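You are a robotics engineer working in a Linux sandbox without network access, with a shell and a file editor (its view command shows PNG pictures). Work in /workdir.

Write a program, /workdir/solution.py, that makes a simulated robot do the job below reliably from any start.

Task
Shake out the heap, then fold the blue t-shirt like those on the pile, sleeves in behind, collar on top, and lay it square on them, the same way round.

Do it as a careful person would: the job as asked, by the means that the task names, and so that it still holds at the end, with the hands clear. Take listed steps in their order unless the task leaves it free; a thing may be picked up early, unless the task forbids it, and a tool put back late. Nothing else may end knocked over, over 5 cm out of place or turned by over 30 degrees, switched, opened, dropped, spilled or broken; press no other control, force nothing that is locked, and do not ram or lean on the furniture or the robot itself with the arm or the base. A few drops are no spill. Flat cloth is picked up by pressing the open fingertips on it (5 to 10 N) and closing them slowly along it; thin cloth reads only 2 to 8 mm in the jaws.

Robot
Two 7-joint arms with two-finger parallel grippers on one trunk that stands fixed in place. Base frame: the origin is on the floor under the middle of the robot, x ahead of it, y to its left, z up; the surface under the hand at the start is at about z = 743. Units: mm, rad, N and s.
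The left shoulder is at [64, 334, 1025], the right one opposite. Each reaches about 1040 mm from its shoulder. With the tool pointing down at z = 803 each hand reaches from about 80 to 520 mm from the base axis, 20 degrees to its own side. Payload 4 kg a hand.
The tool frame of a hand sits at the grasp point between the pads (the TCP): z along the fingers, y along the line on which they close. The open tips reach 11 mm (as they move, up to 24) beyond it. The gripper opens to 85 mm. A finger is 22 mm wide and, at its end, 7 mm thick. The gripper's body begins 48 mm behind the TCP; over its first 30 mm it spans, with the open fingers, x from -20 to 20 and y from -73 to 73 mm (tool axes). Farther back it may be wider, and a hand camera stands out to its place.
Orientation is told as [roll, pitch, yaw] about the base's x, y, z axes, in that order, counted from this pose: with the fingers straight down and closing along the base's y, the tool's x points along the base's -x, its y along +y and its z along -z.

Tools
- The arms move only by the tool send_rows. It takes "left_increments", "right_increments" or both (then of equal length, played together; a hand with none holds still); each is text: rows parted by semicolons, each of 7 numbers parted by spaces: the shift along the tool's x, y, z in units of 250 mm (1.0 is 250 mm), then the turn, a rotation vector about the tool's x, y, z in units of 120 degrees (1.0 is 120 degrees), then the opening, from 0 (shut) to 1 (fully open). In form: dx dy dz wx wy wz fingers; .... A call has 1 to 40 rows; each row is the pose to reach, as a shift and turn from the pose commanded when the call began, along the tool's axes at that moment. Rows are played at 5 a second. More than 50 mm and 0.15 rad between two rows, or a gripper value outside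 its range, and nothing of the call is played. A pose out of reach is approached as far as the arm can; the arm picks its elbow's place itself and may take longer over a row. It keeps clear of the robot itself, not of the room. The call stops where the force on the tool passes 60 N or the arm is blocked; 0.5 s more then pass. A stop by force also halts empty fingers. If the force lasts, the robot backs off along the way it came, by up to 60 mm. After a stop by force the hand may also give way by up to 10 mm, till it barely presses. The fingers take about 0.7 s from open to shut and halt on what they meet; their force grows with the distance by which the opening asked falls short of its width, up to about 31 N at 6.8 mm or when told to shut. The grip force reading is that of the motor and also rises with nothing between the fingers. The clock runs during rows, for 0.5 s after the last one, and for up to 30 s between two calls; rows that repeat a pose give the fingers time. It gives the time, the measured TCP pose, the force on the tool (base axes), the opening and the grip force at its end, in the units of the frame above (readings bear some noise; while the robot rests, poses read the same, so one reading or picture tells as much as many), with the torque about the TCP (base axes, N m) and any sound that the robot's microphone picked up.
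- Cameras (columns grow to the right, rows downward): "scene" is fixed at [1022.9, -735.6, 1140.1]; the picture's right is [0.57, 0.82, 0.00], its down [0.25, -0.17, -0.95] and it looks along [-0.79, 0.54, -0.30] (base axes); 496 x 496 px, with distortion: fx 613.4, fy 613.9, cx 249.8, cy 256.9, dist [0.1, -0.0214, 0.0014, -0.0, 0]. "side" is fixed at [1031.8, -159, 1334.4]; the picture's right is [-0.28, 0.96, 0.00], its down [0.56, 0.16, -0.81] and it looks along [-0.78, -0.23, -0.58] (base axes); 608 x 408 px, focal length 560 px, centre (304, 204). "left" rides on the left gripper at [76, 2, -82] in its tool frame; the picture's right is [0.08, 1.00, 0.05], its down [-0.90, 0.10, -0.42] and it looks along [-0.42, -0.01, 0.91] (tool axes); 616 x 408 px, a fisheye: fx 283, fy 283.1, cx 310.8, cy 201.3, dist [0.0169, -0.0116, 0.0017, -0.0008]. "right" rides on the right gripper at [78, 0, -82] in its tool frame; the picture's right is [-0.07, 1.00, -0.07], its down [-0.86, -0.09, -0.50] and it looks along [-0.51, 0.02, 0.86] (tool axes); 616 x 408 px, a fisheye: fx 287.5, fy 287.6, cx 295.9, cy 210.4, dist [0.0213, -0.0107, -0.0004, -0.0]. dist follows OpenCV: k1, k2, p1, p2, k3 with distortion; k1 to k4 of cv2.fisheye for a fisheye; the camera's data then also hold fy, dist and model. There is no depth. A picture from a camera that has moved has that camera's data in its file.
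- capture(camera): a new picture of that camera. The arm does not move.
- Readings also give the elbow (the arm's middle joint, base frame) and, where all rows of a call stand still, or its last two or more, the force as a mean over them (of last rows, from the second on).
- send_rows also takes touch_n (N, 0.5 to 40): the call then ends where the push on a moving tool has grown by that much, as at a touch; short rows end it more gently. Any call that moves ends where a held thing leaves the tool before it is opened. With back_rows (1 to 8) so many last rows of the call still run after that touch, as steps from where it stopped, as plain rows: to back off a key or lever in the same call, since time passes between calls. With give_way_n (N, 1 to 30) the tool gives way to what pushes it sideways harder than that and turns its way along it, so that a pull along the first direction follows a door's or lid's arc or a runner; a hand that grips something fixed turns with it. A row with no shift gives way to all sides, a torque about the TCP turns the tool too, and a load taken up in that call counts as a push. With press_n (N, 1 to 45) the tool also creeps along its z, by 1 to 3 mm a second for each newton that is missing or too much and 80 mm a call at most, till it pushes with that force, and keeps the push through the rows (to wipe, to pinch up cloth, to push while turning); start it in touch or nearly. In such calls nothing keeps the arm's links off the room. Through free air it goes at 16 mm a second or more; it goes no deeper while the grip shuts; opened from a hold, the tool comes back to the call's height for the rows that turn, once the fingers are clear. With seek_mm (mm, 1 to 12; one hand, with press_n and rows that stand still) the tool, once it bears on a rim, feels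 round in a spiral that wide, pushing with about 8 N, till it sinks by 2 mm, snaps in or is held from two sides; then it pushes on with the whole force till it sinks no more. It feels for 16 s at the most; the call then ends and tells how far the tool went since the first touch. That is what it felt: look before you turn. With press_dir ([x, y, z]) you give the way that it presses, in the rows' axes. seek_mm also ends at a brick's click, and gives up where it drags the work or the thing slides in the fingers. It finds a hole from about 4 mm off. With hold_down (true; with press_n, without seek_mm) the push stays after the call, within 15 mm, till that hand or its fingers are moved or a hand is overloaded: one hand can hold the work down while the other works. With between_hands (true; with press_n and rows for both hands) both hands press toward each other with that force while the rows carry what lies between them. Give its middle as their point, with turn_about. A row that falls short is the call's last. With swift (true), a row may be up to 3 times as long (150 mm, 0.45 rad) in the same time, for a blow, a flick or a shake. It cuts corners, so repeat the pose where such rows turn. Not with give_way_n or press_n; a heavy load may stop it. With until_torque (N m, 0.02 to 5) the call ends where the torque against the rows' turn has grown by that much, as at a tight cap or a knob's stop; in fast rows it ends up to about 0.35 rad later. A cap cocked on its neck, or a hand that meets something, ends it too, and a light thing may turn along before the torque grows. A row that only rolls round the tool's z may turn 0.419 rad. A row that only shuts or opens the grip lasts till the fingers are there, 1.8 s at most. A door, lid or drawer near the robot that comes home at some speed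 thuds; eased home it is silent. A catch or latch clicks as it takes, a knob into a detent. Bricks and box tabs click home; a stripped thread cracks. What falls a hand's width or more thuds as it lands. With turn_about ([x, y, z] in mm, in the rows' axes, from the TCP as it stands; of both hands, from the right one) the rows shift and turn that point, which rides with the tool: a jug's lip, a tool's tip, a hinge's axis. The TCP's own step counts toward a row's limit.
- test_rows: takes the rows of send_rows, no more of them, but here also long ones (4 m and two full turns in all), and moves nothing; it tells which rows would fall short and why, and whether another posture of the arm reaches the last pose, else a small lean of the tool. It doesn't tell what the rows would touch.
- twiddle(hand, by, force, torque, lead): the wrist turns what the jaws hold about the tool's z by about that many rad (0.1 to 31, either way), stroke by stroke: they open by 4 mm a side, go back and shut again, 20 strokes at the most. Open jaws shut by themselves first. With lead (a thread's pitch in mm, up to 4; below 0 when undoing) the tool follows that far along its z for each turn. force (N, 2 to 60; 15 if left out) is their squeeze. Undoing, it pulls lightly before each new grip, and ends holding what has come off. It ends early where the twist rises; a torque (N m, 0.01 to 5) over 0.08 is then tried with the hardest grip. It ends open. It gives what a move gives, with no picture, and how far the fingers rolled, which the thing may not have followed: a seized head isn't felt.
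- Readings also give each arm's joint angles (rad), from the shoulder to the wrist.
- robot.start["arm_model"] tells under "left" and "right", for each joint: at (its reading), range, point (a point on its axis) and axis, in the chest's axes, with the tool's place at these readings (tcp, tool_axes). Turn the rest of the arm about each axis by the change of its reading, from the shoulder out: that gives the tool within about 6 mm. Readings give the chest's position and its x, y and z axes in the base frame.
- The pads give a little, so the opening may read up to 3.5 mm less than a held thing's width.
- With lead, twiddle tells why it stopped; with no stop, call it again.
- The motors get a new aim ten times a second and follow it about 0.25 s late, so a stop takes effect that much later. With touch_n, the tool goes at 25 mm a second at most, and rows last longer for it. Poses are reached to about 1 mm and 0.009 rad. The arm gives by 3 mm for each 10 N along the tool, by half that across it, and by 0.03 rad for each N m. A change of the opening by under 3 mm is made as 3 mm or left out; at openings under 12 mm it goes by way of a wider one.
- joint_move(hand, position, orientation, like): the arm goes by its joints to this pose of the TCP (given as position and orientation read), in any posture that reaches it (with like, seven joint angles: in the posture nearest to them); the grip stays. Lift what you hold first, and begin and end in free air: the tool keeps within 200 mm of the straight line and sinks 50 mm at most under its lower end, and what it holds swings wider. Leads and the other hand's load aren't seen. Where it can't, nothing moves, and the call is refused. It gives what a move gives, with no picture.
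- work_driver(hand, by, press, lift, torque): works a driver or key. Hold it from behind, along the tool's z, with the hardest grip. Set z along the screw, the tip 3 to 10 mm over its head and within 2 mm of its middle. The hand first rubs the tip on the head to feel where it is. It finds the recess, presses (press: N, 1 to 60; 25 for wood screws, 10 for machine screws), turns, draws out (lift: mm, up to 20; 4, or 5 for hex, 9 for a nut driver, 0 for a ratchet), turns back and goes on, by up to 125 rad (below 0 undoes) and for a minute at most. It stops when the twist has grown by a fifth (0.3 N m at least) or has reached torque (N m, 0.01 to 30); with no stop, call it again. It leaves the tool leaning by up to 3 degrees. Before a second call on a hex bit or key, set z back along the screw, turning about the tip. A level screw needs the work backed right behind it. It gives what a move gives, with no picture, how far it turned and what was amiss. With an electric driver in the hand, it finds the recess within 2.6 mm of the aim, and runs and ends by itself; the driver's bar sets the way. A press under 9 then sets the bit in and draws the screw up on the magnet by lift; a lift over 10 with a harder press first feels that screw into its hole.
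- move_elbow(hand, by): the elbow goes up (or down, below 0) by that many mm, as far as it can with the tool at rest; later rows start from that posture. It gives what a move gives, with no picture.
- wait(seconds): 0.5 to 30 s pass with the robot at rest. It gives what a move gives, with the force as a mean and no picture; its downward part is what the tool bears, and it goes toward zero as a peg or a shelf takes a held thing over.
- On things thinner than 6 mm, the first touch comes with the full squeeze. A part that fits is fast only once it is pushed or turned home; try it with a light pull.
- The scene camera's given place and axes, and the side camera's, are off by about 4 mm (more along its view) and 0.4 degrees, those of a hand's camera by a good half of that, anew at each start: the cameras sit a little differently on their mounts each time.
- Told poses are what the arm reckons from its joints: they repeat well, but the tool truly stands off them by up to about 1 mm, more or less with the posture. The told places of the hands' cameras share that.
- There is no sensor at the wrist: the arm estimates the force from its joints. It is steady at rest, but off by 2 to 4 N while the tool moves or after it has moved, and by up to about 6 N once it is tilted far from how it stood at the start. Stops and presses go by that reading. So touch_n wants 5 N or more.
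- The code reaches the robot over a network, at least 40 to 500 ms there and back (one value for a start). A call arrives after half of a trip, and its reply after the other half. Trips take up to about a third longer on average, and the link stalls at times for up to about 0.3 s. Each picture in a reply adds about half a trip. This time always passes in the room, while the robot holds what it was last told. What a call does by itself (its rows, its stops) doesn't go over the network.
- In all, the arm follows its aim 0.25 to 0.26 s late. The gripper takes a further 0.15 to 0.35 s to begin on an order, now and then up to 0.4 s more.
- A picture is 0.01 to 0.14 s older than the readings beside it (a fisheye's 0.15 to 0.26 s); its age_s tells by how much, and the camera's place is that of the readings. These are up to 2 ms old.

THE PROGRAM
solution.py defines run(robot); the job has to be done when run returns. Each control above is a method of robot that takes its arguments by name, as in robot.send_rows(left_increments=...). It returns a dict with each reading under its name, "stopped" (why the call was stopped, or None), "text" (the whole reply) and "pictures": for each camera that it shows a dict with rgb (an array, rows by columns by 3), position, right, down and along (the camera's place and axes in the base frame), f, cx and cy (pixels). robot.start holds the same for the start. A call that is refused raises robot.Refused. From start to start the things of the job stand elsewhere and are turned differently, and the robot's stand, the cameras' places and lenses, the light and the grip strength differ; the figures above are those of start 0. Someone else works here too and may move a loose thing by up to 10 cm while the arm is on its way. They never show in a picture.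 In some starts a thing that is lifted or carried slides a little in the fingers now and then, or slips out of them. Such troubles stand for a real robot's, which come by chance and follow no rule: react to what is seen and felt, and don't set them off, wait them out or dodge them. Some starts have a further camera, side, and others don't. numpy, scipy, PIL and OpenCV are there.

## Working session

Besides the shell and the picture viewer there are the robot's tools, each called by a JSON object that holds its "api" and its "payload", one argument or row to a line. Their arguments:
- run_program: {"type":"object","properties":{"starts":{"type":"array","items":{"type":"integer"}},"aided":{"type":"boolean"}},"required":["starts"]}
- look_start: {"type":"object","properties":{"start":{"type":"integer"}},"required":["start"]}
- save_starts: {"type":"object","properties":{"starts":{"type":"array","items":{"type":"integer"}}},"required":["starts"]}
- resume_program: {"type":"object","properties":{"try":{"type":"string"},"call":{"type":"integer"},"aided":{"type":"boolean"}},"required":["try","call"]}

Start 0 reads:
clock: 0.0
left_position: [533.8, -103.0, 1008.9]
left_orientation: [0.0, 0.0, 0.0]
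left_force: [0.0, 0.0, 0.0]
left_torque: [0.0, 0.0, 0.0]
left_gripper_width: 85.2
left_grasp_force: 0.1
left_joint angles: [0.784, 0.894, 0.173, 0.581, -0.134, 1.672, 2.452]
left_elbow: [297.2, 101.0, 1286.9]
right_position: [483.7, -576.5, 1009.8]
right_orientation: [0.0, 0.0, -0.004]
right_force: [0.0, 0.0, 0.0]
right_torque: [0.0, 0.0, 0.0]
right_gripper_width: 85.2
right_grasp_force: 0.1
right_joint angles: [-0.148, 0.499, 0.621, 1.393, -0.29, 1.34, -2.368]
right_elbow: [260.9, -366.9, 1393.1]
chest position: [0.1, 0.1, 1024.9]
chest axes: [[1.0, -0.0005, 0.0], [0.0005, 1.0, 0.0], [0.0, 0.0, 1.0]]
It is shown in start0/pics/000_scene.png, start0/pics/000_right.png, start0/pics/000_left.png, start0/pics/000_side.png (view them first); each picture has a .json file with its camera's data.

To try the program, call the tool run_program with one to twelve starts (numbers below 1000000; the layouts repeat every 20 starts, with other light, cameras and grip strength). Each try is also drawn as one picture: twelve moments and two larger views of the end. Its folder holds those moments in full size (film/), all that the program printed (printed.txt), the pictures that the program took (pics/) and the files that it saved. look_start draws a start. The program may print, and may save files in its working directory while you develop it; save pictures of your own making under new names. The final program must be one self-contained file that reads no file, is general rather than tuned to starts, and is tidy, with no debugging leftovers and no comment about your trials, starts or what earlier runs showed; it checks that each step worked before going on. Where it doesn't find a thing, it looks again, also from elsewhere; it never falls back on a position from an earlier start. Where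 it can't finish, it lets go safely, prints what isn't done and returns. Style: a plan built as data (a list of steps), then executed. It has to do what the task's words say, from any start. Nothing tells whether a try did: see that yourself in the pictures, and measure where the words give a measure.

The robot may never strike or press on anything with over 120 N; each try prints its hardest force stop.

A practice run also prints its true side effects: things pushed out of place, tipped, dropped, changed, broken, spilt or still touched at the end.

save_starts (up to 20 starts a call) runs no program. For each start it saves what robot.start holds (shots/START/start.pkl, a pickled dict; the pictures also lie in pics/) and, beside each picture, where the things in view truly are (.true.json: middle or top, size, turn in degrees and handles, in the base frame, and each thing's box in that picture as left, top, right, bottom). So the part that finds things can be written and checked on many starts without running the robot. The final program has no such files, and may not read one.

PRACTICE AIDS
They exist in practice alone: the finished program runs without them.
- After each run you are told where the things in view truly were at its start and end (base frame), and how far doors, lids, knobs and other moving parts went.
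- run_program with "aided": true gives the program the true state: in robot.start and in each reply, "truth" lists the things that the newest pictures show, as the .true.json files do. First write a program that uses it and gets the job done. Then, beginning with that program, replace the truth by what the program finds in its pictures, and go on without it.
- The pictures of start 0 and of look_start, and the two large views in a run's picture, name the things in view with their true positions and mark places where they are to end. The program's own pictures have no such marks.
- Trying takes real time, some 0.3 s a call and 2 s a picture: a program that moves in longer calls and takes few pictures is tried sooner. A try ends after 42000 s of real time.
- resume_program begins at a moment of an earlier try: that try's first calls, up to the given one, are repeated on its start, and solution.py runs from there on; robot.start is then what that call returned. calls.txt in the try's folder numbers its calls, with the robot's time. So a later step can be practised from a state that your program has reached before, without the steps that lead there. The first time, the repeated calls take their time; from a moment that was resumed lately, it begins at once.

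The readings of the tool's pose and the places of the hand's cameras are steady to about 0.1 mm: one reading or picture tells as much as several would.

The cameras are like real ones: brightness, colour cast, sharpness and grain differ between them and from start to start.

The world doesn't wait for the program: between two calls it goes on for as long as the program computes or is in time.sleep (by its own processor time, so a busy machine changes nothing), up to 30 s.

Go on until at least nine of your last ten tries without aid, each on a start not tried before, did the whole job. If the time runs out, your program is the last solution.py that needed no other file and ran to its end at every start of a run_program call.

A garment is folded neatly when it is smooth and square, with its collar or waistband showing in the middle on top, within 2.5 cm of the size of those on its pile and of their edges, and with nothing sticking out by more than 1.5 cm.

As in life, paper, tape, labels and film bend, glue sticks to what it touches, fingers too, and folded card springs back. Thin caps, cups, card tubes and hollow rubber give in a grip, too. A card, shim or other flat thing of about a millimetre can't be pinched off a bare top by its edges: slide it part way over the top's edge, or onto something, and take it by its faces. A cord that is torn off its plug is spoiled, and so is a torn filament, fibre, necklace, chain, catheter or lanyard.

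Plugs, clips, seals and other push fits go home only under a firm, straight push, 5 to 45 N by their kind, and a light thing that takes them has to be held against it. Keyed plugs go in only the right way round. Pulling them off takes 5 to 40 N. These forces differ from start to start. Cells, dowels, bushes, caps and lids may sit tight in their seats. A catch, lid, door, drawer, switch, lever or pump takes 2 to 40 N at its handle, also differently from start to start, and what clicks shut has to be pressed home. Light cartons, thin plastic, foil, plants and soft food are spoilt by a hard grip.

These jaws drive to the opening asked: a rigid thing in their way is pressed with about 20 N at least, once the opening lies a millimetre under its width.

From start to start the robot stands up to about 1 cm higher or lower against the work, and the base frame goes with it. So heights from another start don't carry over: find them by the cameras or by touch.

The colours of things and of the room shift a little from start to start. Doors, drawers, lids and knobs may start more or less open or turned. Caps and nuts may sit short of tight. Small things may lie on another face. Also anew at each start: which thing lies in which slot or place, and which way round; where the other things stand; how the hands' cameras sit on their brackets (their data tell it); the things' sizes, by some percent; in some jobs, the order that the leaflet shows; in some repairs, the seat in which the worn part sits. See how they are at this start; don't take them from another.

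```bash
cd /workdir && ls -laR . | head -50 && cat start0/pics/*.json; nproc; free -g; python3 -c "import cv2, numpy, scipy; print(cv2.__version__, numpy.__version__, scipy.__version__)"; pip list 2>/dev/null
```

```text
.:
total 16
drwxr-xr-x  4 agent agent 4096 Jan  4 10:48 .
drwxr-xr-x 22 root  root  4096 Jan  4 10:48 ..
drwxr-xr-x  2 agent agent 4096 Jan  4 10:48 pics
drwxr-xr-x  3 agent agent 4096 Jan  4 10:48 start0

./pics:
total 8
drwxr-xr-x 2 agent agent 4096 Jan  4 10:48 .
drwxr-xr-x 4 agent agent 4096 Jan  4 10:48 ..

./start0:
total 12
drwxr-xr-x 3 agent agent 4096 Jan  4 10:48 .
drwxr-xr-x 4 agent agent 4096 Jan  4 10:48 ..
drwxr-xr-x 2 agent agent 4096 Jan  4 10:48 pics

./start0/pics:
total 1296
drwxr-xr-x 2 agent agent   4096 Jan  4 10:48 .
drwxr-xr-x 3 agent agent   4096 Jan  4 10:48 ..
-rw-r--r-- 1 agent agent    275 Jan  1  1970 000_left.json
-rw-r--r-- 1 agent agent 296891 Jan  1  1970 000_left.png
-rw-r--r-- 1 agent agent    272 Jan  1  1970 000_right.json
-rw-r--r-- 1 agent agent 274350 Jan  1  1970 000_right.png
-rw-r--r-- 1 agent agent    270 Jan  1  1970 000_scene.json
-rw-r--r-- 1 agent agent 344756 Jan  1  1970 000_scene.png
-rw-r--r-- 1 agent agent    198 Jan  1  1970 000_side.json
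-rw-r--r-- 1 agent agent 377422 Jan  1  1970 000_side.png
{"position": [457.7, -100.9, 1091.5], "right": [-0.0832, 0.9951, -0.0525], "down": [0.902, 0.0976, 0.4207], "along": [0.4238, -0.0123, -0.9056], "f": 283.0, "cx": 310.8, "cy": 201.3, "fy": 283.1, "dist": [0.0169, -0.0116, 0.0017, -0.0008], "model": "fisheye", "age_s": 0.192}{"position": [405.3, -576.4, 1091.1], "right": [0.0701, 0.9954, 0.0652], "down": [0.8582, -0.0935, 0.5047], "along": [0.5085, 0.0206, -0.8608], "f": 287.5, "cx": 295.9, "cy": 210.4, "fy": 287.6, "dist": [0.0213, -0.0107, -0.0004, -0.0], "model": "fisheye", "age_s": 0.213}{"position": [1022.9, -735.6, 1140.1], "right": [0.5668, 0.8238, 0.0], "down": [0.2481, -0.1707, -0.9536], "along": [-0.7856, 0.5405, -0.3012], "f": 613.4, "cx": 249.8, "cy": 256.9, "fy": 613.9, "dist": [0.1, -0.0214, 0.0014, -0.0, 0], "model": "radial", "age_s": 0.094}{"position": [1031.8, -159.0, 1334.4], "right": [-0.2828, 0.9592, 0.0], "down": [0.5567, 0.1641, -0.8143], "along": [-0.7811, -0.2303, -0.5804], "f": 560.5, "cx": 304.0, "cy": 204.0, "age_s": 0.069}2
               total        used        free      shared  buff/cache   available
Mem:               3           0           3           0           0           3
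Swap:              0           0           0
4.12.0 2.3.5 1.16.1
```

View /workdir/start0/pics/000_scene.png

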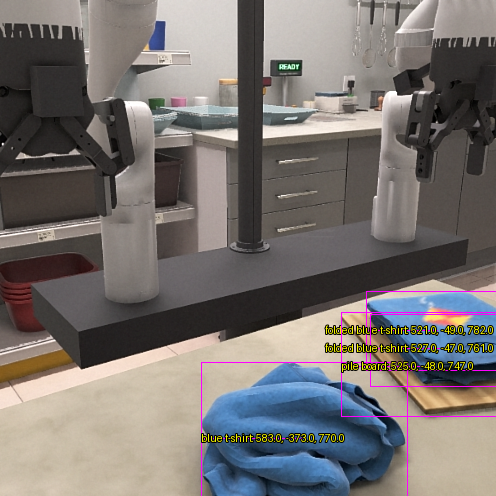

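View /workdir/start0/pics/000_right.png

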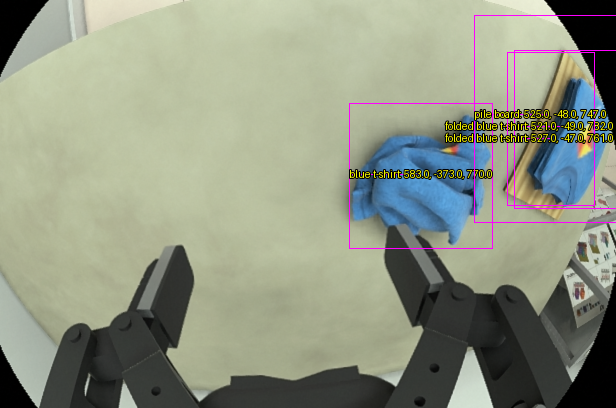

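View /workdir/start0/pics/000_left.png

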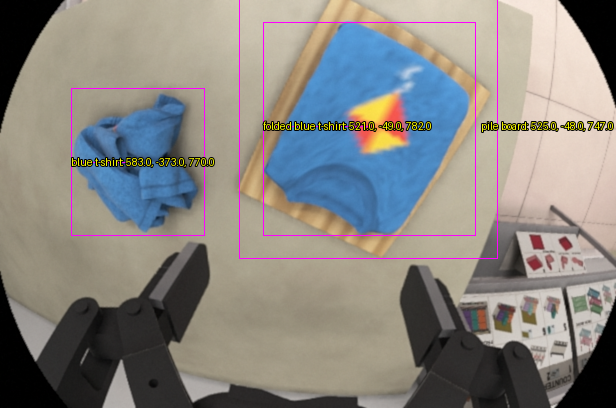

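View /workdir/start0/pics/000_side.png

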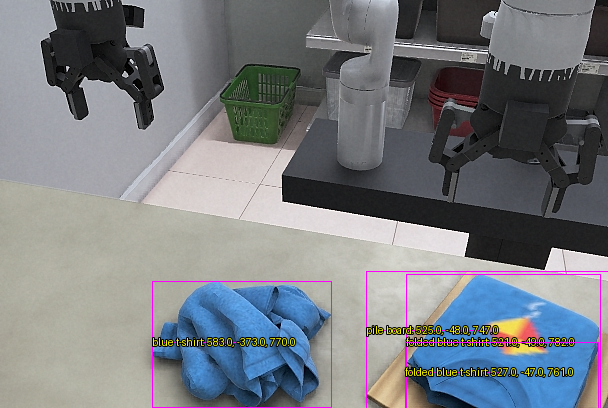

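{"api": "save_starts", "payload": {
  "starts": [0,1,2,3,4,5,6,7,8,9]
}}

```text
shots/0: start.pkl, pics/000_scene.true.json, pics/000_right.true.json, pics/000_left.true.json, pics/000_side.true.json
shots/1: start.pkl, pics/000_scene.true.json, pics/000_right.true.json, pics/000_left.true.json, pics/000_side.true.json
shots/2: start.pkl, pics/000_scene.true.json, pics/000_right.true.json, pics/000_left.true.json, pics/000_side.true.json
shots/3: start.pkl, pics/000_scene.true.json, pics/000_right.true.json, pics/000_left.true.json, pics/000_side.true.json
shots/4: start.pkl, pics/000_scene.true.json, pics/000_right.true.json, pics/000_left.true.json, pics/000_side.true.json
shots/5: start.pkl, pics/000_scene.true.json, pics/000_right.true.json, pics/000_left.true.json, pics/000_side.true.json
shots/6: start.pkl, pics/000_scene.true.json, pics/000_right.true.json, pics/000_left.true.json, pics/000_side.true.json
shots/7: start.pkl, pics/000_scene.true.json, pics/000_right.true.json, pics/000_left.true.json, pics/000_side.true.json
shots/8: start.pkl, pics/000_scene.true.json, pics/000_right.true.json, pics/000_left.true.json, pics/000_side.true.json
shots/9: start.pkl, pics/000_scene.true.json, pics/000_right.true.json, pics/000_left.true.json, pics/000_side.true.json
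```

{"api": "look_start", "payload": {
  "start": 1
}}

```text
clock: 0.0
left_position: [538.8, -69.7, 1065.1]
left_orientation: [0.0, 0.0, 0.0]
left_force: [0.0, 0.0, 0.0]
left_torque: [0.0, 0.0, 0.0]
left_gripper_width: 85.3
left_grasp_force: 0.1
left_joint angles: [0.686, 0.859, -0.033, 0.471, 0.026, 1.81, 2.44]
left_elbow: [310.0, 131.9, 1299.9]
right_position: [354.1, -549.4, 995.0]
right_orientation: [0.0, 0.0, 0.0]
right_force: [0.0, 0.0, 0.0]
right_torque: [0.0, 0.0, 0.0]
right_gripper_width: 85.3
right_grasp_force: 0.0
right_joint angles: [-0.332, 0.197, 0.379, 1.822, -0.08, 1.138, -2.407]
right_elbow: [138.1, -363.0, 1437.0]
chest position: [-0.0, -0.0, 1024.8]
chest axes: [[1.0, 0.0, 0.0], [0.0, 1.0, 0.0], [0.0, 0.0, 1.0]]
pictures: runs/002_start1/pics/000_scene.png, runs/002_start1/pics/000_right.png, runs/002_start1/pics/000_left.png, runs/002_start1/pics/000_side.png
```

{"api": "save_starts", "payload": {
  "starts": [10,11,12,13,14,15,16,17,18,19]
}}

```text
shots/10: start.pkl, pics/000_scene.true.json, pics/000_right.true.json, pics/000_left.true.json, pics/000_side.true.json
shots/11: start.pkl, pics/000_scene.true.json, pics/000_right.true.json, pics/000_left.true.json, pics/000_side.true.json
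shots/12: start.pkl, pics/000_scene.true.json, pics/000_right.true.json, pics/000_left.true.json, pics/000_side.true.json
shots/13: start.pkl, pics/000_scene.true.json, pics/000_right.true.json, pics/000_left.true.json, pics/000_side.true.json
shots/14: start.pkl, pics/000_scene.true.json, pics/000_right.true.json, pics/000_left.true.json, pics/000_side.true.json
shots/15: start.pkl, pics/000_scene.true.json, pics/000_right.true.json, pics/000_left.true.json, pics/000_side.true.json
shots/16: start.pkl, pics/000_scene.true.json, pics/000_right.true.json, pics/000_left.true.json, pics/000_side.true.json
shots/17: start.pkl, pics/000_scene.true.json, pics/000_right.true.json, pics/000_left.true.json, pics/000_side.true.json
shots/18: start.pkl, pics/000_scene.true.json, pics/000_right.true.json, pics/000_left.true.json, pics/000_side.true.json
shots/19: start.pkl, pics/000_scene.true.json, pics/000_right.true.json, pics/000_left.true.json, pics/000_side.true.json
```

```bash
cd /workdir && mkdir -p dev && cat > dev/overview.py <<'E'
import pickle, json, glob, numpy as np, cv2
rows=[]
for s in range(20):
    d=pickle.load(open(f'shots/{s}/start.pkl','rb'))
    th={}
    for f in glob.glob(f'shots/{s}/pics/*.true.json'):
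        for i,t in enumerate(json.load(open(f))['things']):
            th[(t['name'],tuple(t['centre']))]=t
    print(s, d['left_position'], d['right_position'], list(d['pictures']), d['pictures']['scene']['position'], d['pictures']['scene']['rgb'].shape)
    for k,t in sorted(th.items()):
        print('    ',t['name'],t['centre'],t.get('size'),t.get('yaw'),t.get('foot_top_z'),t.get('lies_open'),t.get('top_z'))
    ims=[cv2.resize(d['pictures'][c]['rgb'],(int(204*d['pictures'][c]['rgb'].shape[1]/d['pictures'][c]['rgb'].shape[0]),204),interpolation=cv2.INTER_AREA) for c in ['scene','right','left']]
    r=np.hstack(ims); r=cv2.resize(r,(820,204))
    cv2.putText(r,str(s),(5,20),0,0.7,(255,0,0),2)
    rows.append(r)
for k in range(2):
    im=np.hstack([np.vstack(rows[k*10:k*10+5]),np.vstack(rows[k*10+5:k*10+10])])
    cv2.imwrite(f'dev/ov{k}.png',im[:,:,::-1])
E
python3 dev/overview.py; python3 -c "
import pkgutil
print([m.name for m in pkgutil.iter_modules() if 'site-packages' in str(m.module_finder)])"
```

```text
0 [533.8, -103.0, 1008.9] [483.7, -576.5, 1009.8] ['scene', 'right', 'left', 'side'] [1022.9 -735.6 1140.1] (496, 496, 3)
     blue t-shirt [583.0, -373.0, 770.0] None None None 0.2 816.0
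     folded blue t-shirt [521.0, -49.0, 782.0] [189.0, 229.0, 21.0] -111.0 [771.0, 792.0] None None
     folded blue t-shirt [527.0, -47.0, 761.0] [189.0, 229.0, 21.0] -113.0 [748.0, 773.0] None None
     pile board [525.0, -48.0, 747.0] [230.0, 280.0, 8.0] -112.0 [743.0, 751.0] None None
1 [538.8, -69.7, 1065.1] [354.1, -549.4, 995.0] ['scene', 'right', 'left', 'side'] [ 805.8 -879.  1230.7] (496, 496, 3)
     blue t-shirt [537.0, -413.0, 763.0] None None None 0.2 808.0
     folded blue t-shirt [578.0, -69.0, 774.0] [189.0, 229.0, 21.0] -60.0 [764.0, 785.0] None None
     folded blue t-shirt [583.0, -68.0, 753.0] [189.0, 229.0, 21.0] -62.0 [741.0, 766.0] None None
     pile board [580.0, -65.0, 739.0] [230.0, 280.0, 8.0] -61.0 [735.0, 743.0] None None
2 [375.6, -29.7, 1029.4] [394.5, -512.7, 995.9] ['scene', 'right', 'left', 'side'] [ 995.5  199.3 1051.7] (496, 496, 3)
     blue t-shirt [566.0, -388.0, 761.0] None None None 0.2 806.0
     folded blue t-shirt [555.0, -16.0, 773.0] [189.0, 229.0, 21.0] -78.0 [762.0, 783.0] None None
     folded blue t-shirt [564.0, -6.0, 751.0] [189.0, 229.0, 21.0] -80.0 [739.0, 764.0] None None
     pile board [558.0, -12.0, 737.0] [230.0, 280.0, 8.0] -79.0 [733.0, 741.0] None None
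3 [376.3, -0.2, 1005.5] [396.6, -534.5, 1114.9] ['scene', 'right', 'left', 'side'] [ 748.5 -956.  1171.3] (496, 496, 3)
     blue t-shirt [595.0, -310.0, 775.0] None None None 0.2 821.0
     folded blue t-shirt [594.0, -33.0, 787.0] [189.0, 229.0, 21.0] -54.0 [776.0, 797.0] None None
     folded blue t-shirt [599.0, -31.0, 765.0] [189.0, 229.0, 21.0] -55.0 [753.0, 778.0] None None
     pile board [596.0, -29.0, 751.0] [230.0, 280.0, 8.0] -54.0 [747.0, 755.0] None None
4 [375.5, -20.7, 1038.2] [509.4, -553.5, 996.2] ['scene', 'right', 'left', 'side'] [ 760.3  361.7 1105.8] (496, 496, 3)
     blue t-shirt [545.0, -377.0, 758.0] None None None 0.2 804.0
     folded blue t-shirt [541.0, -91.0, 770.0] [189.0, 229.0, 21.0] -94.0 [759.0, 780.0] None None
     folded blue t-shirt [549.0, -93.0, 749.0] [189.0, 229.0, 21.0] -95.0 [736.0, 761.0] None None
     pile board [545.0, -89.0, 735.0] [230.0, 280.0, 8.0] -95.0 [731.0, 739.0] None None
5 [375.0, -28.6, 1083.4] [474.7, -510.6, 1057.2] ['scene', 'right', 'left', 'side'] [ 814.  -872.3 1201.9] (496, 496, 3)
     blue t-shirt [576.0, -355.0, 760.0] None None None 0.2 805.0
     folded blue t-shirt [536.0, -59.0, 771.0] [189.0, 229.0, 21.0] -62.0 [761.0, 782.0] None None
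     folded blue t-shirt [542.0, -57.0, 750.0] [189.0, 229.0, 21.0] -64.0 [738.0, 763.0] None None
     pile board [538.0, -54.0, 736.0] [230.0, 280.0, 8.0] -63.0 [732.0, 740.0] None None
6 [454.8, -63.9, 1104.3] [510.2, -562.2, 1014.7] ['scene', 'right', 'left', 'side'] [ -16.7 -855.  1124.6] (496, 496, 3)
     blue t-shirt [561.0, -424.0, 765.0] None None None 0.2 810.0
     folded blue t-shirt [556.0, -68.0, 776.0] [189.0, 229.0, 21.0] -103.0 [766.0, 787.0] None None
     folded blue t-shirt [564.0, -74.0, 755.0] [189.0, 229.0, 21.0] -105.0 [743.0, 767.0] None None
     pile board [561.0, -67.0, 741.0] [230.0, 280.0, 8.0] -104.0 [737.0, 745.0] None None
7 [541.6, -44.3, 1080.7] [392.6, -537.6, 1104.1] ['scene', 'right', 'left', 'side'] [-101.9 -753.4 1065.8] (496, 496, 3)
     blue t-shirt [618.0, -300.0, 765.0] None None None 0.2 810.0
     folded blue t-shirt [574.0, 83.0, 776.0] [189.0, 229.0, 21.0] -91.0 [766.0, 787.0] None None
     folded blue t-shirt [582.0, 78.0, 755.0] [189.0, 229.0, 21.0] -92.0 [743.0, 767.0] None None
     pile board [578.0, 86.0, 741.0] [230.0, 280.0, 8.0] -92.0 [737.0, 745.0] None None
8 [376.0, -12.8, 1034.8] [404.8, -551.7, 1108.0] ['scene', 'right', 'left', 'side'] [ 923.1 -820.2 1184.6] (496, 496, 3)
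     blue t-shirt [525.0, -437.0, 768.0] None None None 0.2 814.0
     folded blue t-shirt [573.0, -104.0, 780.0] [189.0, 229.0, 21.0] -76.0 [769.0, 790.0] None None
     folded blue t-shirt [581.0, -97.0, 759.0] [189.0, 229.0, 21.0] -78.0 [746.0, 771.0] None None
     pile board [576.0, -100.0, 745.0] [230.0, 280.0, 8.0] -77.0 [741.0, 749.0] None None
9 [375.6, -6.4, 1054.4] [401.4, -614.5, 1049.3] ['scene', 'right', 'left', 'side'] [ -225.3 -1187.1  1161.6] (496, 496, 3)
     blue t-shirt [550.0, -344.0, 771.0] None None None 0.2 816.0
     folded blue t-shirt [576.0, -37.0, 782.0] [189.0, 229.0, 21.0] -85.0 [772.0, 793.0] None None
     folded blue t-shirt [585.0, -33.0, 761.0] [189.0, 229.0, 21.0] -87.0 [749.0, 774.0] None None
     pile board [579.0, -34.0, 747.0] [230.0, 280.0, 8.0] -86.0 [743.0, 751.0] None None
10 [454.9, -65.0, 1116.4] [463.8, -592.0, 1020.9] ['scene', 'right', 'left', 'side'] [ 927.9 -849.7 1165.2] (496, 496, 3)
     blue t-shirt [516.0, -454.0, 777.0] None None None 0.2 823.0
     folded blue t-shirt [478.0, -99.0, 789.0] [189.0, 229.0, 21.0] -97.0 [778.0, 799.0] None None
     folded blue t-shirt [485.0, -101.0, 767.0] [189.0, 229.0, 21.0] -99.0 [755.0, 780.0] None None
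     pile board [482.0, -97.0, 753.0] [230.0, 280.0, 8.0] -98.0 [749.0, 757.0] None None
11 [541.9, -38.9, 1072.9] [412.9, -616.4, 1038.8] ['scene', 'right', 'left', 'side'] [ -63.2 -850.8 1215.3] (496, 496, 3)
     blue t-shirt [538.0, -435.0, 767.0] None None None 0.2 812.0
     folded blue t-shirt [568.0, -150.0, 778.0] [189.0, 229.0, 21.0] -97.0 [768.0, 788.0] None None
     folded blue t-shirt [576.0, -153.0, 757.0] [189.0, 229.0, 21.0] -99.0 [744.0, 769.0] None None
     pile board [573.0, -148.0, 743.0] [230.0, 280.0, 8.0] -98.0 [739.0, 747.0] None None
12 [374.5, -31.7, 1013.0] [438.7, -449.0, 1090.5] ['scene', 'right', 'left', 'side'] [  46.9 -766.2 1124.6] (496, 496, 3)
     blue t-shirt [606.0, -329.0, 759.0] None None None 0.2 804.0
     folded blue t-shirt [557.0, 18.0, 771.0] [189.0, 229.0, 21.0] -76.0 [760.0, 781.0] None None
     folded blue t-shirt [565.0, 28.0, 749.0] [189.0, 229.0, 21.0] -77.0 [737.0, 762.0] None None
     pile board [560.0, 22.0, 735.0] [230.0, 280.0, 8.0] -76.0 [731.0, 739.0] None None
13 [375.6, -1.8, 1029.3] [425.2, -510.9, 1094.0] ['scene', 'right', 'left', 'side'] [ -95.8 -771.3 1076.3] (496, 496, 3)
     blue t-shirt [502.0, -464.0, 770.0] None None None 0.2 815.0
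     folded blue t-shirt [505.0, -153.0, 781.0] [189.0, 229.0, 21.0] -83.0 [771.0, 791.0] None None
     folded blue t-shirt [515.0, -144.0, 760.0] [189.0, 229.0, 21.0] -85.0 [747.0, 772.0] None None
     pile board [509.0, -150.0, 746.0] [230.0, 280.0, 8.0] -84.0 [742.0, 750.0] None None
14 [375.4, -24.8, 1042.6] [328.2, -482.7, 1101.9] ['scene', 'right', 'left', 'side'] [1000.6 -737.3 1094.3] (496, 496, 3)
     blue t-shirt [586.0, -378.0, 772.0] None None None 0.2 817.0
     folded blue t-shirt [602.0, -93.0, 784.0] [189.0, 229.0, 21.0] -58.0 [773.0, 794.0] None None
     folded blue t-shirt [607.0, -91.0, 762.0] [189.0, 229.0, 21.0] -59.0 [750.0, 775.0] None None
     pile board [604.0, -88.0, 748.0] [230.0, 280.0, 8.0] -58.0 [744.0, 752.0] None None
15 [376.4, -23.5, 1102.9] [466.6, -591.0, 1016.5] ['scene', 'right', 'left', 'side'] [  644.9 -1052.7  1137.7] (496, 496, 3)
     blue t-shirt [615.0, -341.0, 765.0] None None None 0.2 810.0
     folded blue t-shirt [488.0, 7.0, 776.0] [189.0, 229.0, 21.0] -74.0 [766.0, 787.0] None None
     folded blue t-shirt [496.0, 17.0, 755.0] [189.0, 229.0, 21.0] -76.0 [743.0, 768.0] None None
     pile board [491.0, 10.0, 741.0] [230.0, 280.0, 8.0] -75.0 [737.0, 745.0] None None
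16 [375.9, -19.2, 1037.5] [431.9, -505.9, 1108.0] ['scene', 'right', 'left', 'side'] [ 653.5 -963.7 1147.3] (496, 496, 3)
     blue t-shirt [602.0, -362.0, 768.0] None None None 0.2 813.0
     folded blue t-shirt [549.0, -30.0, 780.0] [189.0, 229.0, 21.0] -116.0 [769.0, 790.0] None None
     folded blue t-shirt [554.0, -28.0, 758.0] [189.0, 229.0, 21.0] -117.0 [746.0, 771.0] None None
     pile board [554.0, -30.0, 744.0] [230.0, 280.0, 8.0] -116.0 [740.0, 748.0] None None
17 [373.9, -37.8, 1006.3] [354.4, -540.3, 1027.5] ['scene', 'right', 'left', 'side'] [ 799.3 -892.4 1178.8] (496, 496, 3)
     blue t-shirt [591.0, -354.0, 761.0] None None None 0.2 807.0
     folded blue t-shirt [509.0, -52.0, 773.0] [189.0, 229.0, 21.0] -94.0 [762.0, 783.0] None None
     folded blue t-shirt [517.0, -56.0, 751.0] [189.0, 229.0, 21.0] -96.0 [739.0, 764.0] None None
     pile board [513.0, -50.0, 737.0] [230.0, 280.0, 8.0] -95.0 [733.0, 741.0] None None
18 [376.4, -7.8, 1027.1] [406.4, -572.0, 1036.1] ['scene', 'right', 'left', 'side'] [ 876.3  292.4 1201.7] (496, 496, 3)
     blue t-shirt [573.0, -352.0, 768.0] None None None 0.2 813.0
     folded blue t-shirt [488.0, -42.0, 779.0] [189.0, 229.0, 21.0] -72.0 [769.0, 790.0] None None
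     folded blue t-shirt [495.0, -33.0, 758.0] [189.0, 229.0, 21.0] -73.0 [746.0, 770.0] None None
     pile board [491.0, -38.0, 744.0] [230.0, 280.0, 8.0] -72.0 [740.0, 748.0] None None
19 [375.3, -26.6, 1108.3] [505.4, -592.2, 1039.6] ['scene', 'right', 'left', 'side'] [ 839.4  344.  1194. ] (496, 496, 3)
     blue t-shirt [578.0, -384.0, 771.0] None None None 0.21 844.0
     folded blue t-shirt [570.0, -21.0, 784.0] [189.0, 229.0, 21.0] -88.0 [773.0, 794.0] None None
     folded blue t-shirt [578.0, -18.0, 763.0] [189.0, 229.0, 21.0] -89.0 [750.0, 775.0] None None
     pile board [573.0, -18.0, 749.0] [230.0, 280.0, 8.0] -88.0 [745.0, 753.0] None None
['OpenGL', 'PIL', 'absl', 'etils', 'fsspec', 'glfw', 'importlib_resources', 'mujoco', 'numpy', 'scipy', 'typing_extensions', 'zipp']
```

View /workdir/dev/ov0.png

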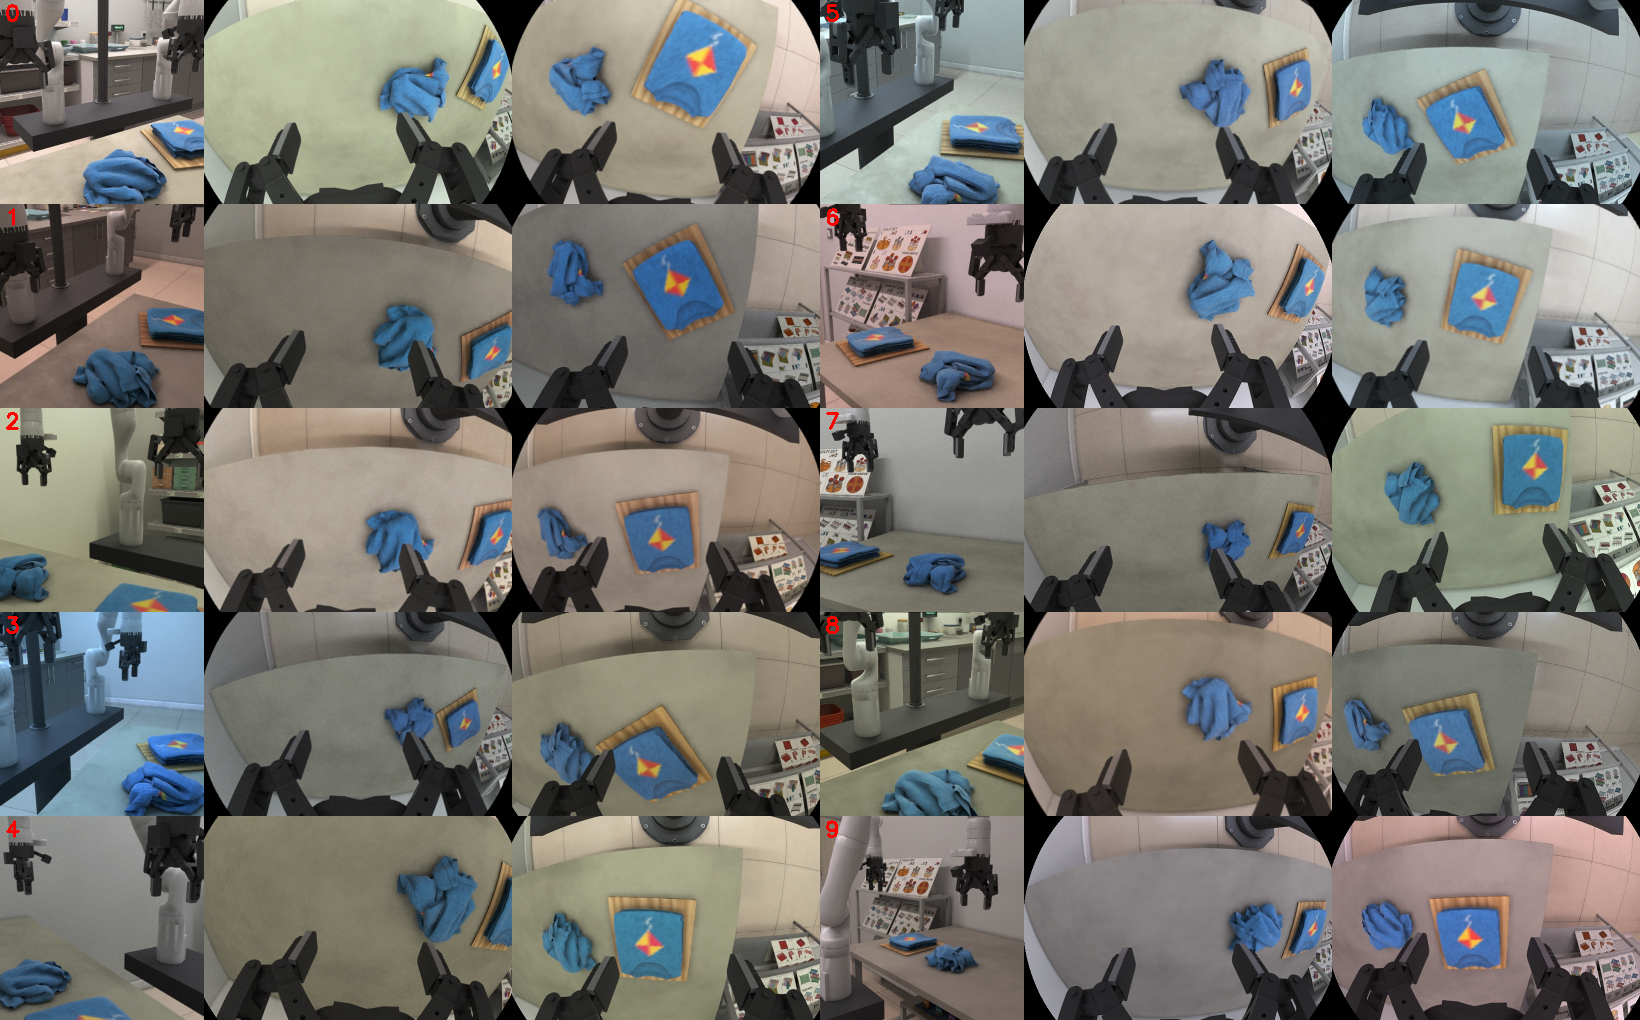

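View /workdir/dev/ov1.png

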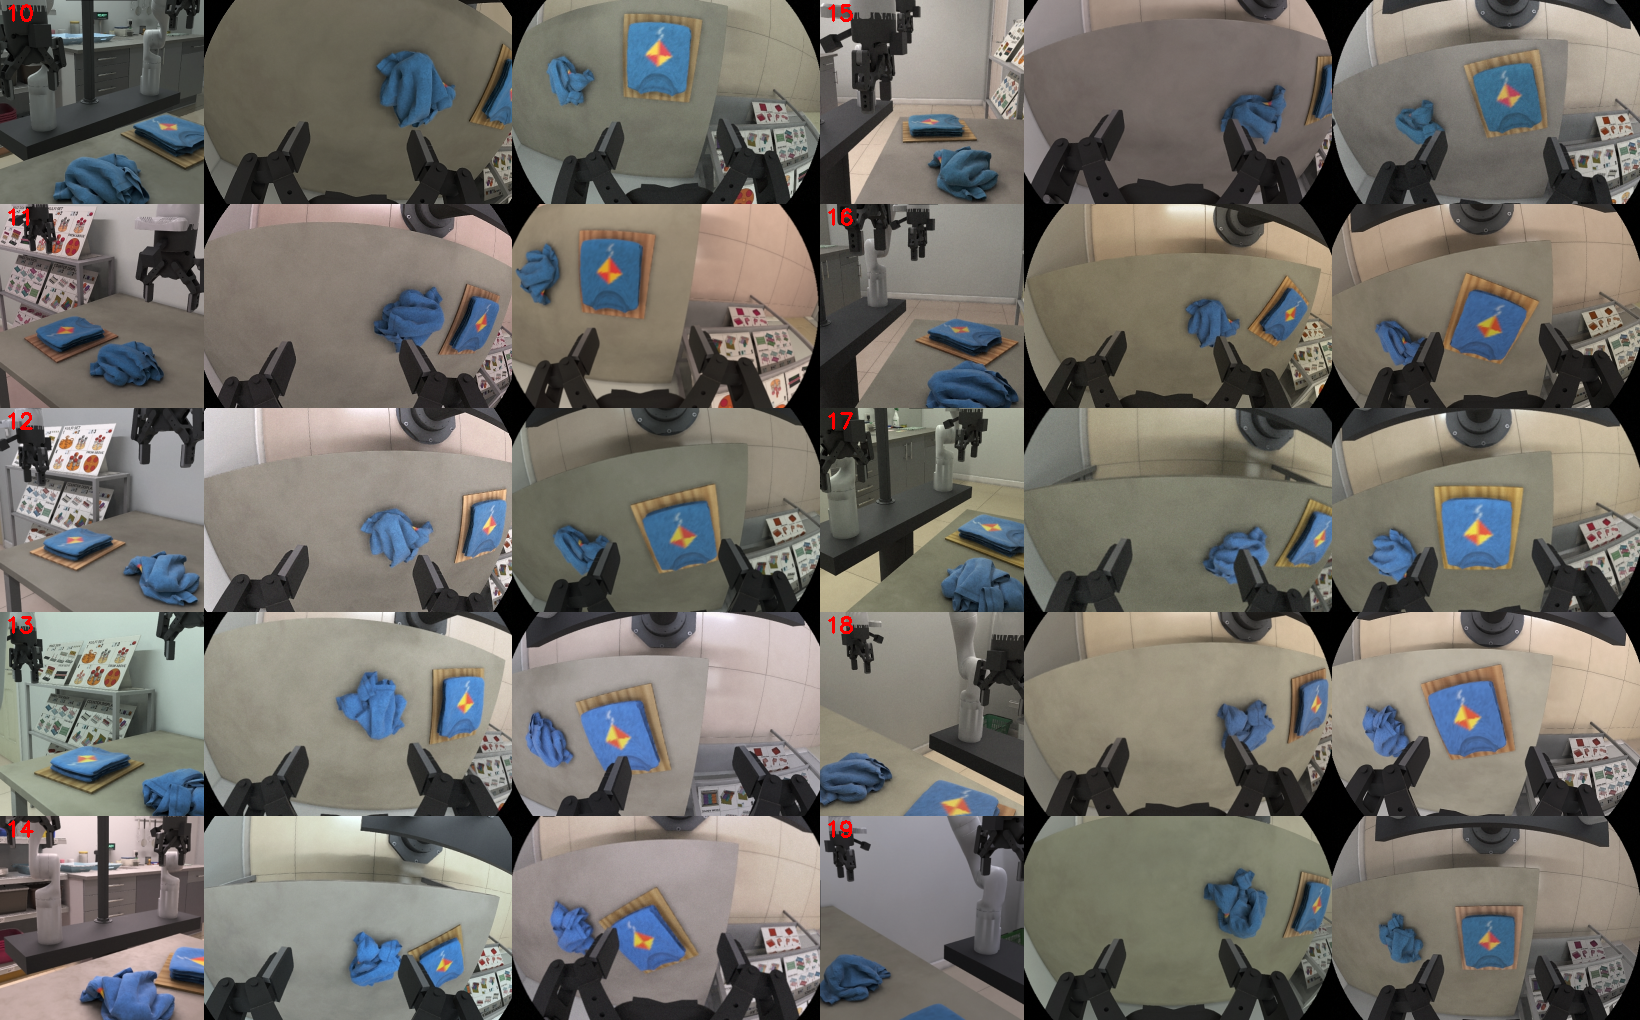

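```bash
cd /workdir && cat > dev/geo.py <<'E'
import numpy as np, cv2
def project(cam, pts):
    p = np.asarray(pts, float) - np.asarray(cam['position'])
    x, y, z = p @ np.asarray(cam['right']), p @ np.asarray(cam['down']), p @ np.asarray(cam['along'])
    k = cam.get('dist')
    if cam.get('model') == 'fisheye':
        r = np.hypot(x, y) + 1e-9
        t = np.arctan2(r, z)
        d = t * (1 + k[0]*t**2 + k[1]*t**4 + k[2]*t**6 + k[3]*t**8) / r
        u, v, ok = x*d, y*d, t < 1.08
    else:
        ok = z > 1
        z = np.maximum(z, 1)
        u, v = x/z, y/z
        ok &= (u*u+v*v) < 1
        if k is not None:
            r2 = u*u+v*v
            g = 1 + k[0]*r2 + k[1]*r2**2 + k[4]*r2**3
            u, v = u*g + 2*k[2]*u*v + k[3]*(r2+2*u*u), v*g + k[2]*(r2+2*v*v) + 2*k[3]*u*v
    return cam['f']*u + cam['cx'], cam.get('fy', cam['f'])*v + cam['cy'], ok
def ortho(cam, z, x0=100, x1=1200, y0=-1300, y1=400, res=4):
    X, Y = np.meshgrid(np.arange(x1, x0, -res), np.arange(y1, y0, -res), indexing='ij')
    u, v, ok = project(cam, np.stack([X, Y, np.full(X.shape, z)], -1))
    im = cv2.remap(cam['rgb'], u.astype('f4'), v.astype('f4'), cv2.INTER_LINEAR)
    im[~ok] = 0
    return im
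E
cat > dev/t1.py <<'E'
import pickle, json, sys
sys.path.insert(0,'dev')
from geo import *
out=[]
for s in [0,3,7,13,16,17]:
    d=pickle.load(open(f'shots/{s}/start.pkl','rb'))
    z=[t for t in json.load(open(f'shots/{s}/pics/000_left.true.json'))['things'] if t['name']=='pile board'][0]['foot_top_z'][0]
    a=ortho(d['pictures']['left'],z); b=ortho(d['pictures']['right'],z); c=ortho(d['pictures']['side'],z)
    r=[]
    for im in (a,b,c):
        for x in range(200,1200,200): cv2.line(im,(0,(1200-x)//4),(1000,(1200-x)//4),(255,255,0),1); cv2.putText(im,str(x),(0,(1200-x)//4),0,0.35,(255,0,0))
        for y in range(-1200,400,200): cv2.line(im,((400-y)//4,0),((400-y)//4,1000),(255,255,0),1); cv2.putText(im,str(y),((400-y)//4,10),0,0.35,(255,0,0))
        r.append(im)
    out.append(np.hstack(r))
cv2.imwrite('dev/o.png',np.vstack(out)[:,:,::-1])
E
python3 dev/t1.py
```

```text
(no output)
```

View /workdir/dev/o.png

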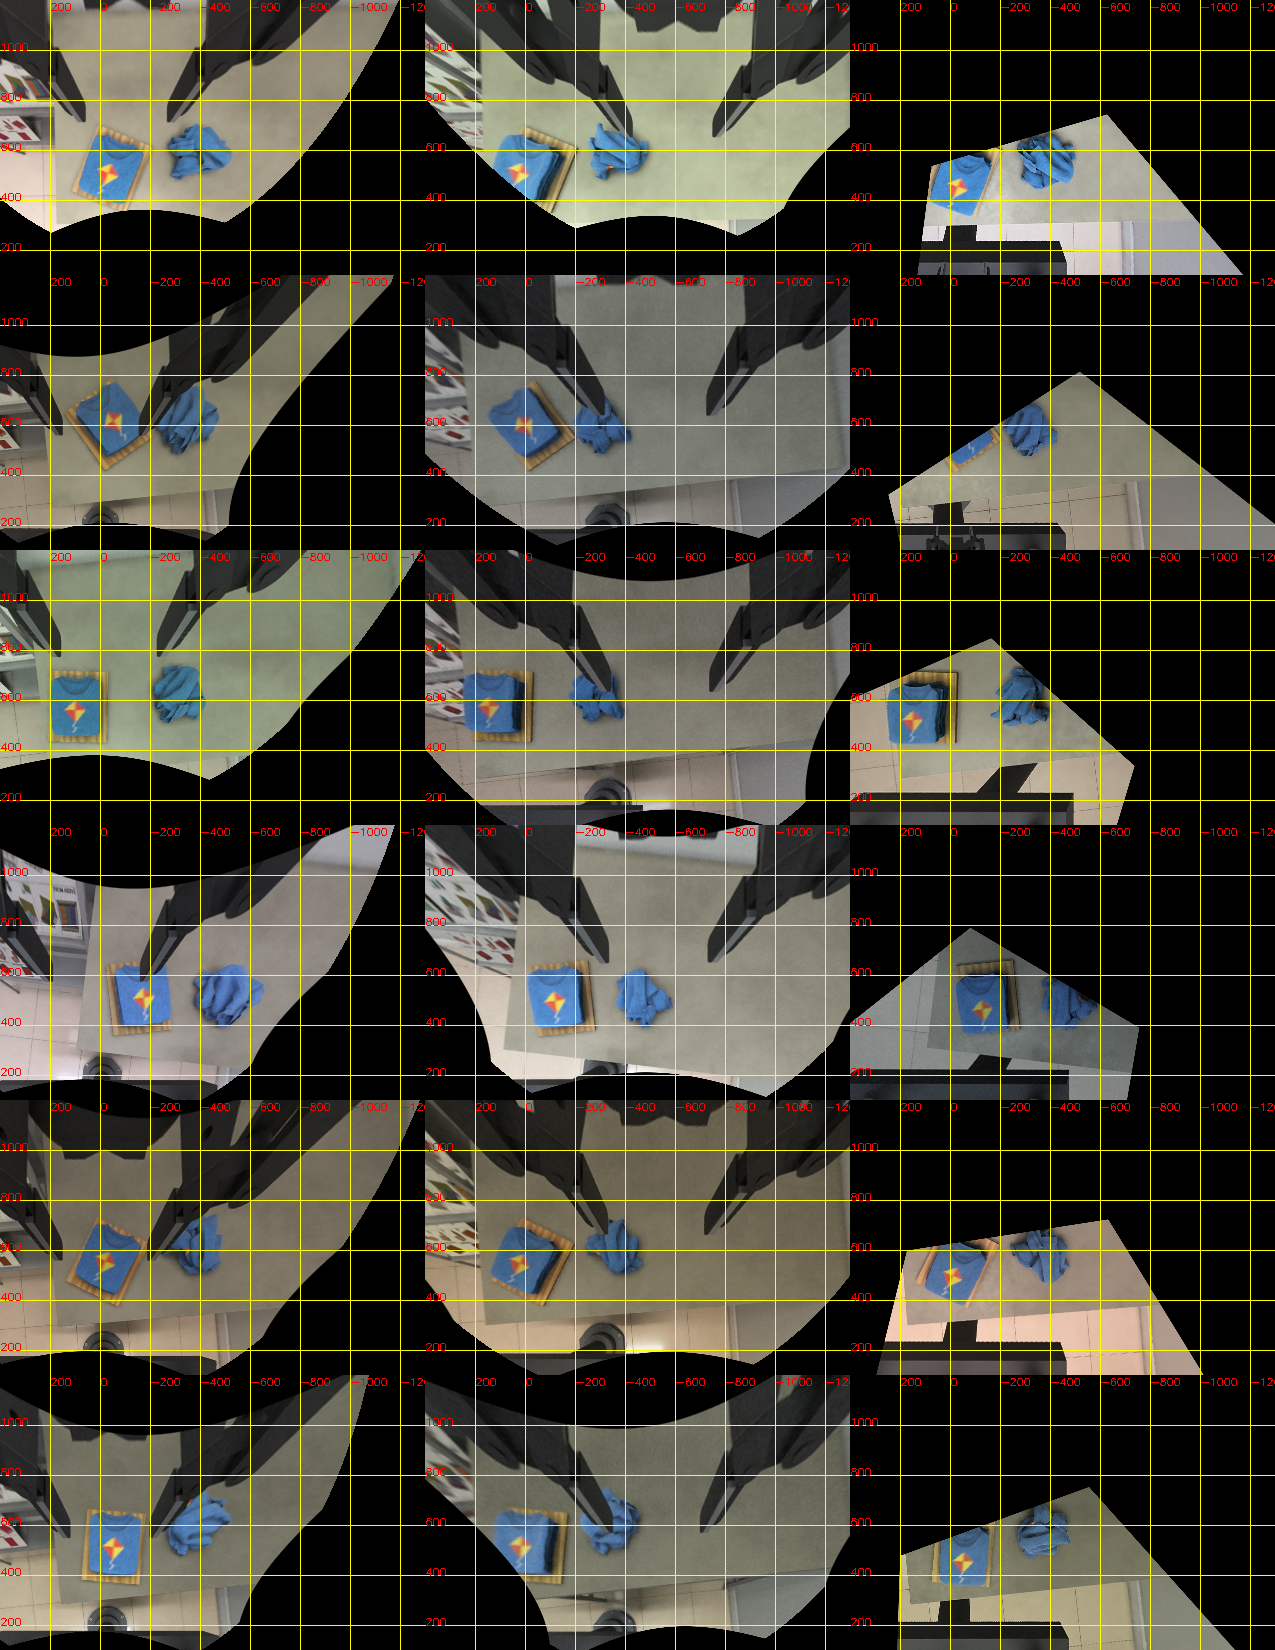

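```bash
cd /workdir && cat > dev/base.py <<'E'
import time, pickle
import cv2
import numpy as np
from scipy.spatial.transform import Rotation as Rot

DOWN = np.diag([-1.0, 1.0, -1.0])

def unit(v):
    v = np.asarray(v, float)
    return v / (np.linalg.norm(v) + 1e-12)

def frame(z, x):
    z = unit(z)
    x = unit(np.asarray(x, float) - z * np.dot(x, z))
    return np.column_stack([x, np.cross(z, x), z])

def down(yaw=0.0):
    return Rot.from_euler('z', yaw).as_matrix() @ DOWN

class Bot:
    def __init__(self, robot):
        self.robot = robot
        self.last = robot.start
        self.grip = {h: (1.0 if self.last[h + '_gripper_width'] > 80 else 0.0 if self.last[h + '_grasp_force'] > 5 else self.last[h + '_gripper_width'] / 85) for h in ('left', 'right')}
        self.t0 = time.time()
        self.n = 0

    def pose(self, h):
        return np.array(self.last[h + '_position']), Rot.from_euler('xyz', self.last[h + '_orientation']).as_matrix() @ DOWN

    def log(self, tag=''):
        r = self.last
        print(f"{tag:14s} t={r['clock']:.1f} real={time.time()-self.t0:.0f}", *[f"{h[0]}:{r[h+'_position']} F{r[h+'_force']} w{r[h+'_gripper_width']} g{r[h+'_grasp_force']}" for h in ('left', 'right')], r['stopped'] or '', flush=True)

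    def rows(self, paths, **kw):
        n = max(len(p) for p in paths.values())
        for i in range(0, n, 40):
            args = {}
            for h, path in paths.items():
                p0, R0 = self.pose(h)
                out = []
                for j in range(i, min(n, i + 40)):
                    p, R, g = path[min(j, len(path) - 1)]
                    d = R0.T @ (np.asarray(p) - p0) / 250
                    w = Rot.from_matrix(R0.T @ R).as_rotvec() / np.radians(120)
                    out.append(' '.join(f'{v:.5f}' for v in (*d, *w, g)))
                    self.grip[h] = g
                args[h + '_increments'] = '; '.join(out)
            self.last = self.robot.send_rows(**args, **kw)
            if self.last['stopped']:
                break
        return self.last

    def line(self, a, b, n):
        w = Rot.from_matrix(a[1].T @ b[1]).as_rotvec()
        return [(a[0] + (np.asarray(b[0], float) - a[0]) * s, a[1] @ Rot.from_rotvec(w * s).as_matrix(), a[2] + (b[2] - a[2]) * s) for s in np.arange(1, n + 1) / n]

    def move(self, step=45, n=1, tag='move', **kw):
        goals = {h: kw.pop(h) for h in ('left', 'right') if h in kw}
        ends = {}
        for h, goal in goals.items():
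            a = (*self.pose(h), self.grip[h])
            b = tuple(a[i] if i >= len(goal) or goal[i] is None else goal[i] for i in range(3))
            ends[h] = a, b
            n = max(n, int(np.ceil(np.linalg.norm(b[0] - a[0]) / step)), int(np.ceil(Rot.from_matrix(a[1].T @ b[1]).magnitude() / 0.14)))
        r = self.rows({h: self.line(a, b, n) for h, (a, b) in ends.items()}, **kw)
        self.log(tag)
        return r

    def snap(self, cam, tag=''):
        r = self.robot.capture(camera=cam)
        pic = r['pictures'][cam]
        self.n += 1
        tr = [t for t in r.get('truth', []) if t['name'] == 'blue t-shirt']
        print('snap', self.n, cam, tag, f'real={time.time()-self.t0:.0f}', tr, flush=True)
        return pic
E
cat > dev/e1.py <<'E'
def run(robot):
    b = Bot(robot)
    t = [t for t in robot.start['truth'] if t['name'] == 'blue t-shirt'][0]
    c = np.array(t['centre'])
    b.move(left=([400, 150, 1150], frame([0.2, -1, -0.5], [0, 0, 1])), right=([c[0], c[1], 950], down(0)))
    print(b.last['text'], list(b.last), list(b.last['pictures']))
    b.snap('right')
    b.move(right=([c[0], c[1], 830], None, 0.7))
    b.move(right=([c[0], c[1], 755],), step=5, touch_n=6, tag='touch')
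    b.snap('side')
    b.move(right=(None, None, 0.0), n=6, tag='close')
    b.snap('side')
    b.move(right=([500, -400, 1050],), tag='lift')
    b.snap('side')
    b.move(right=([500, -400, 1350], frame([1, 0, -0.6], [0, 0, -1])), tag='lift')
    b.snap('left'); b.snap('scene'); b.snap('right')
    b.last = robot.wait(seconds=2); b.log('wait')
    b.snap('left')
E
cat dev/base.py dev/e1.py > solution.py
```

```text
(no output)
```

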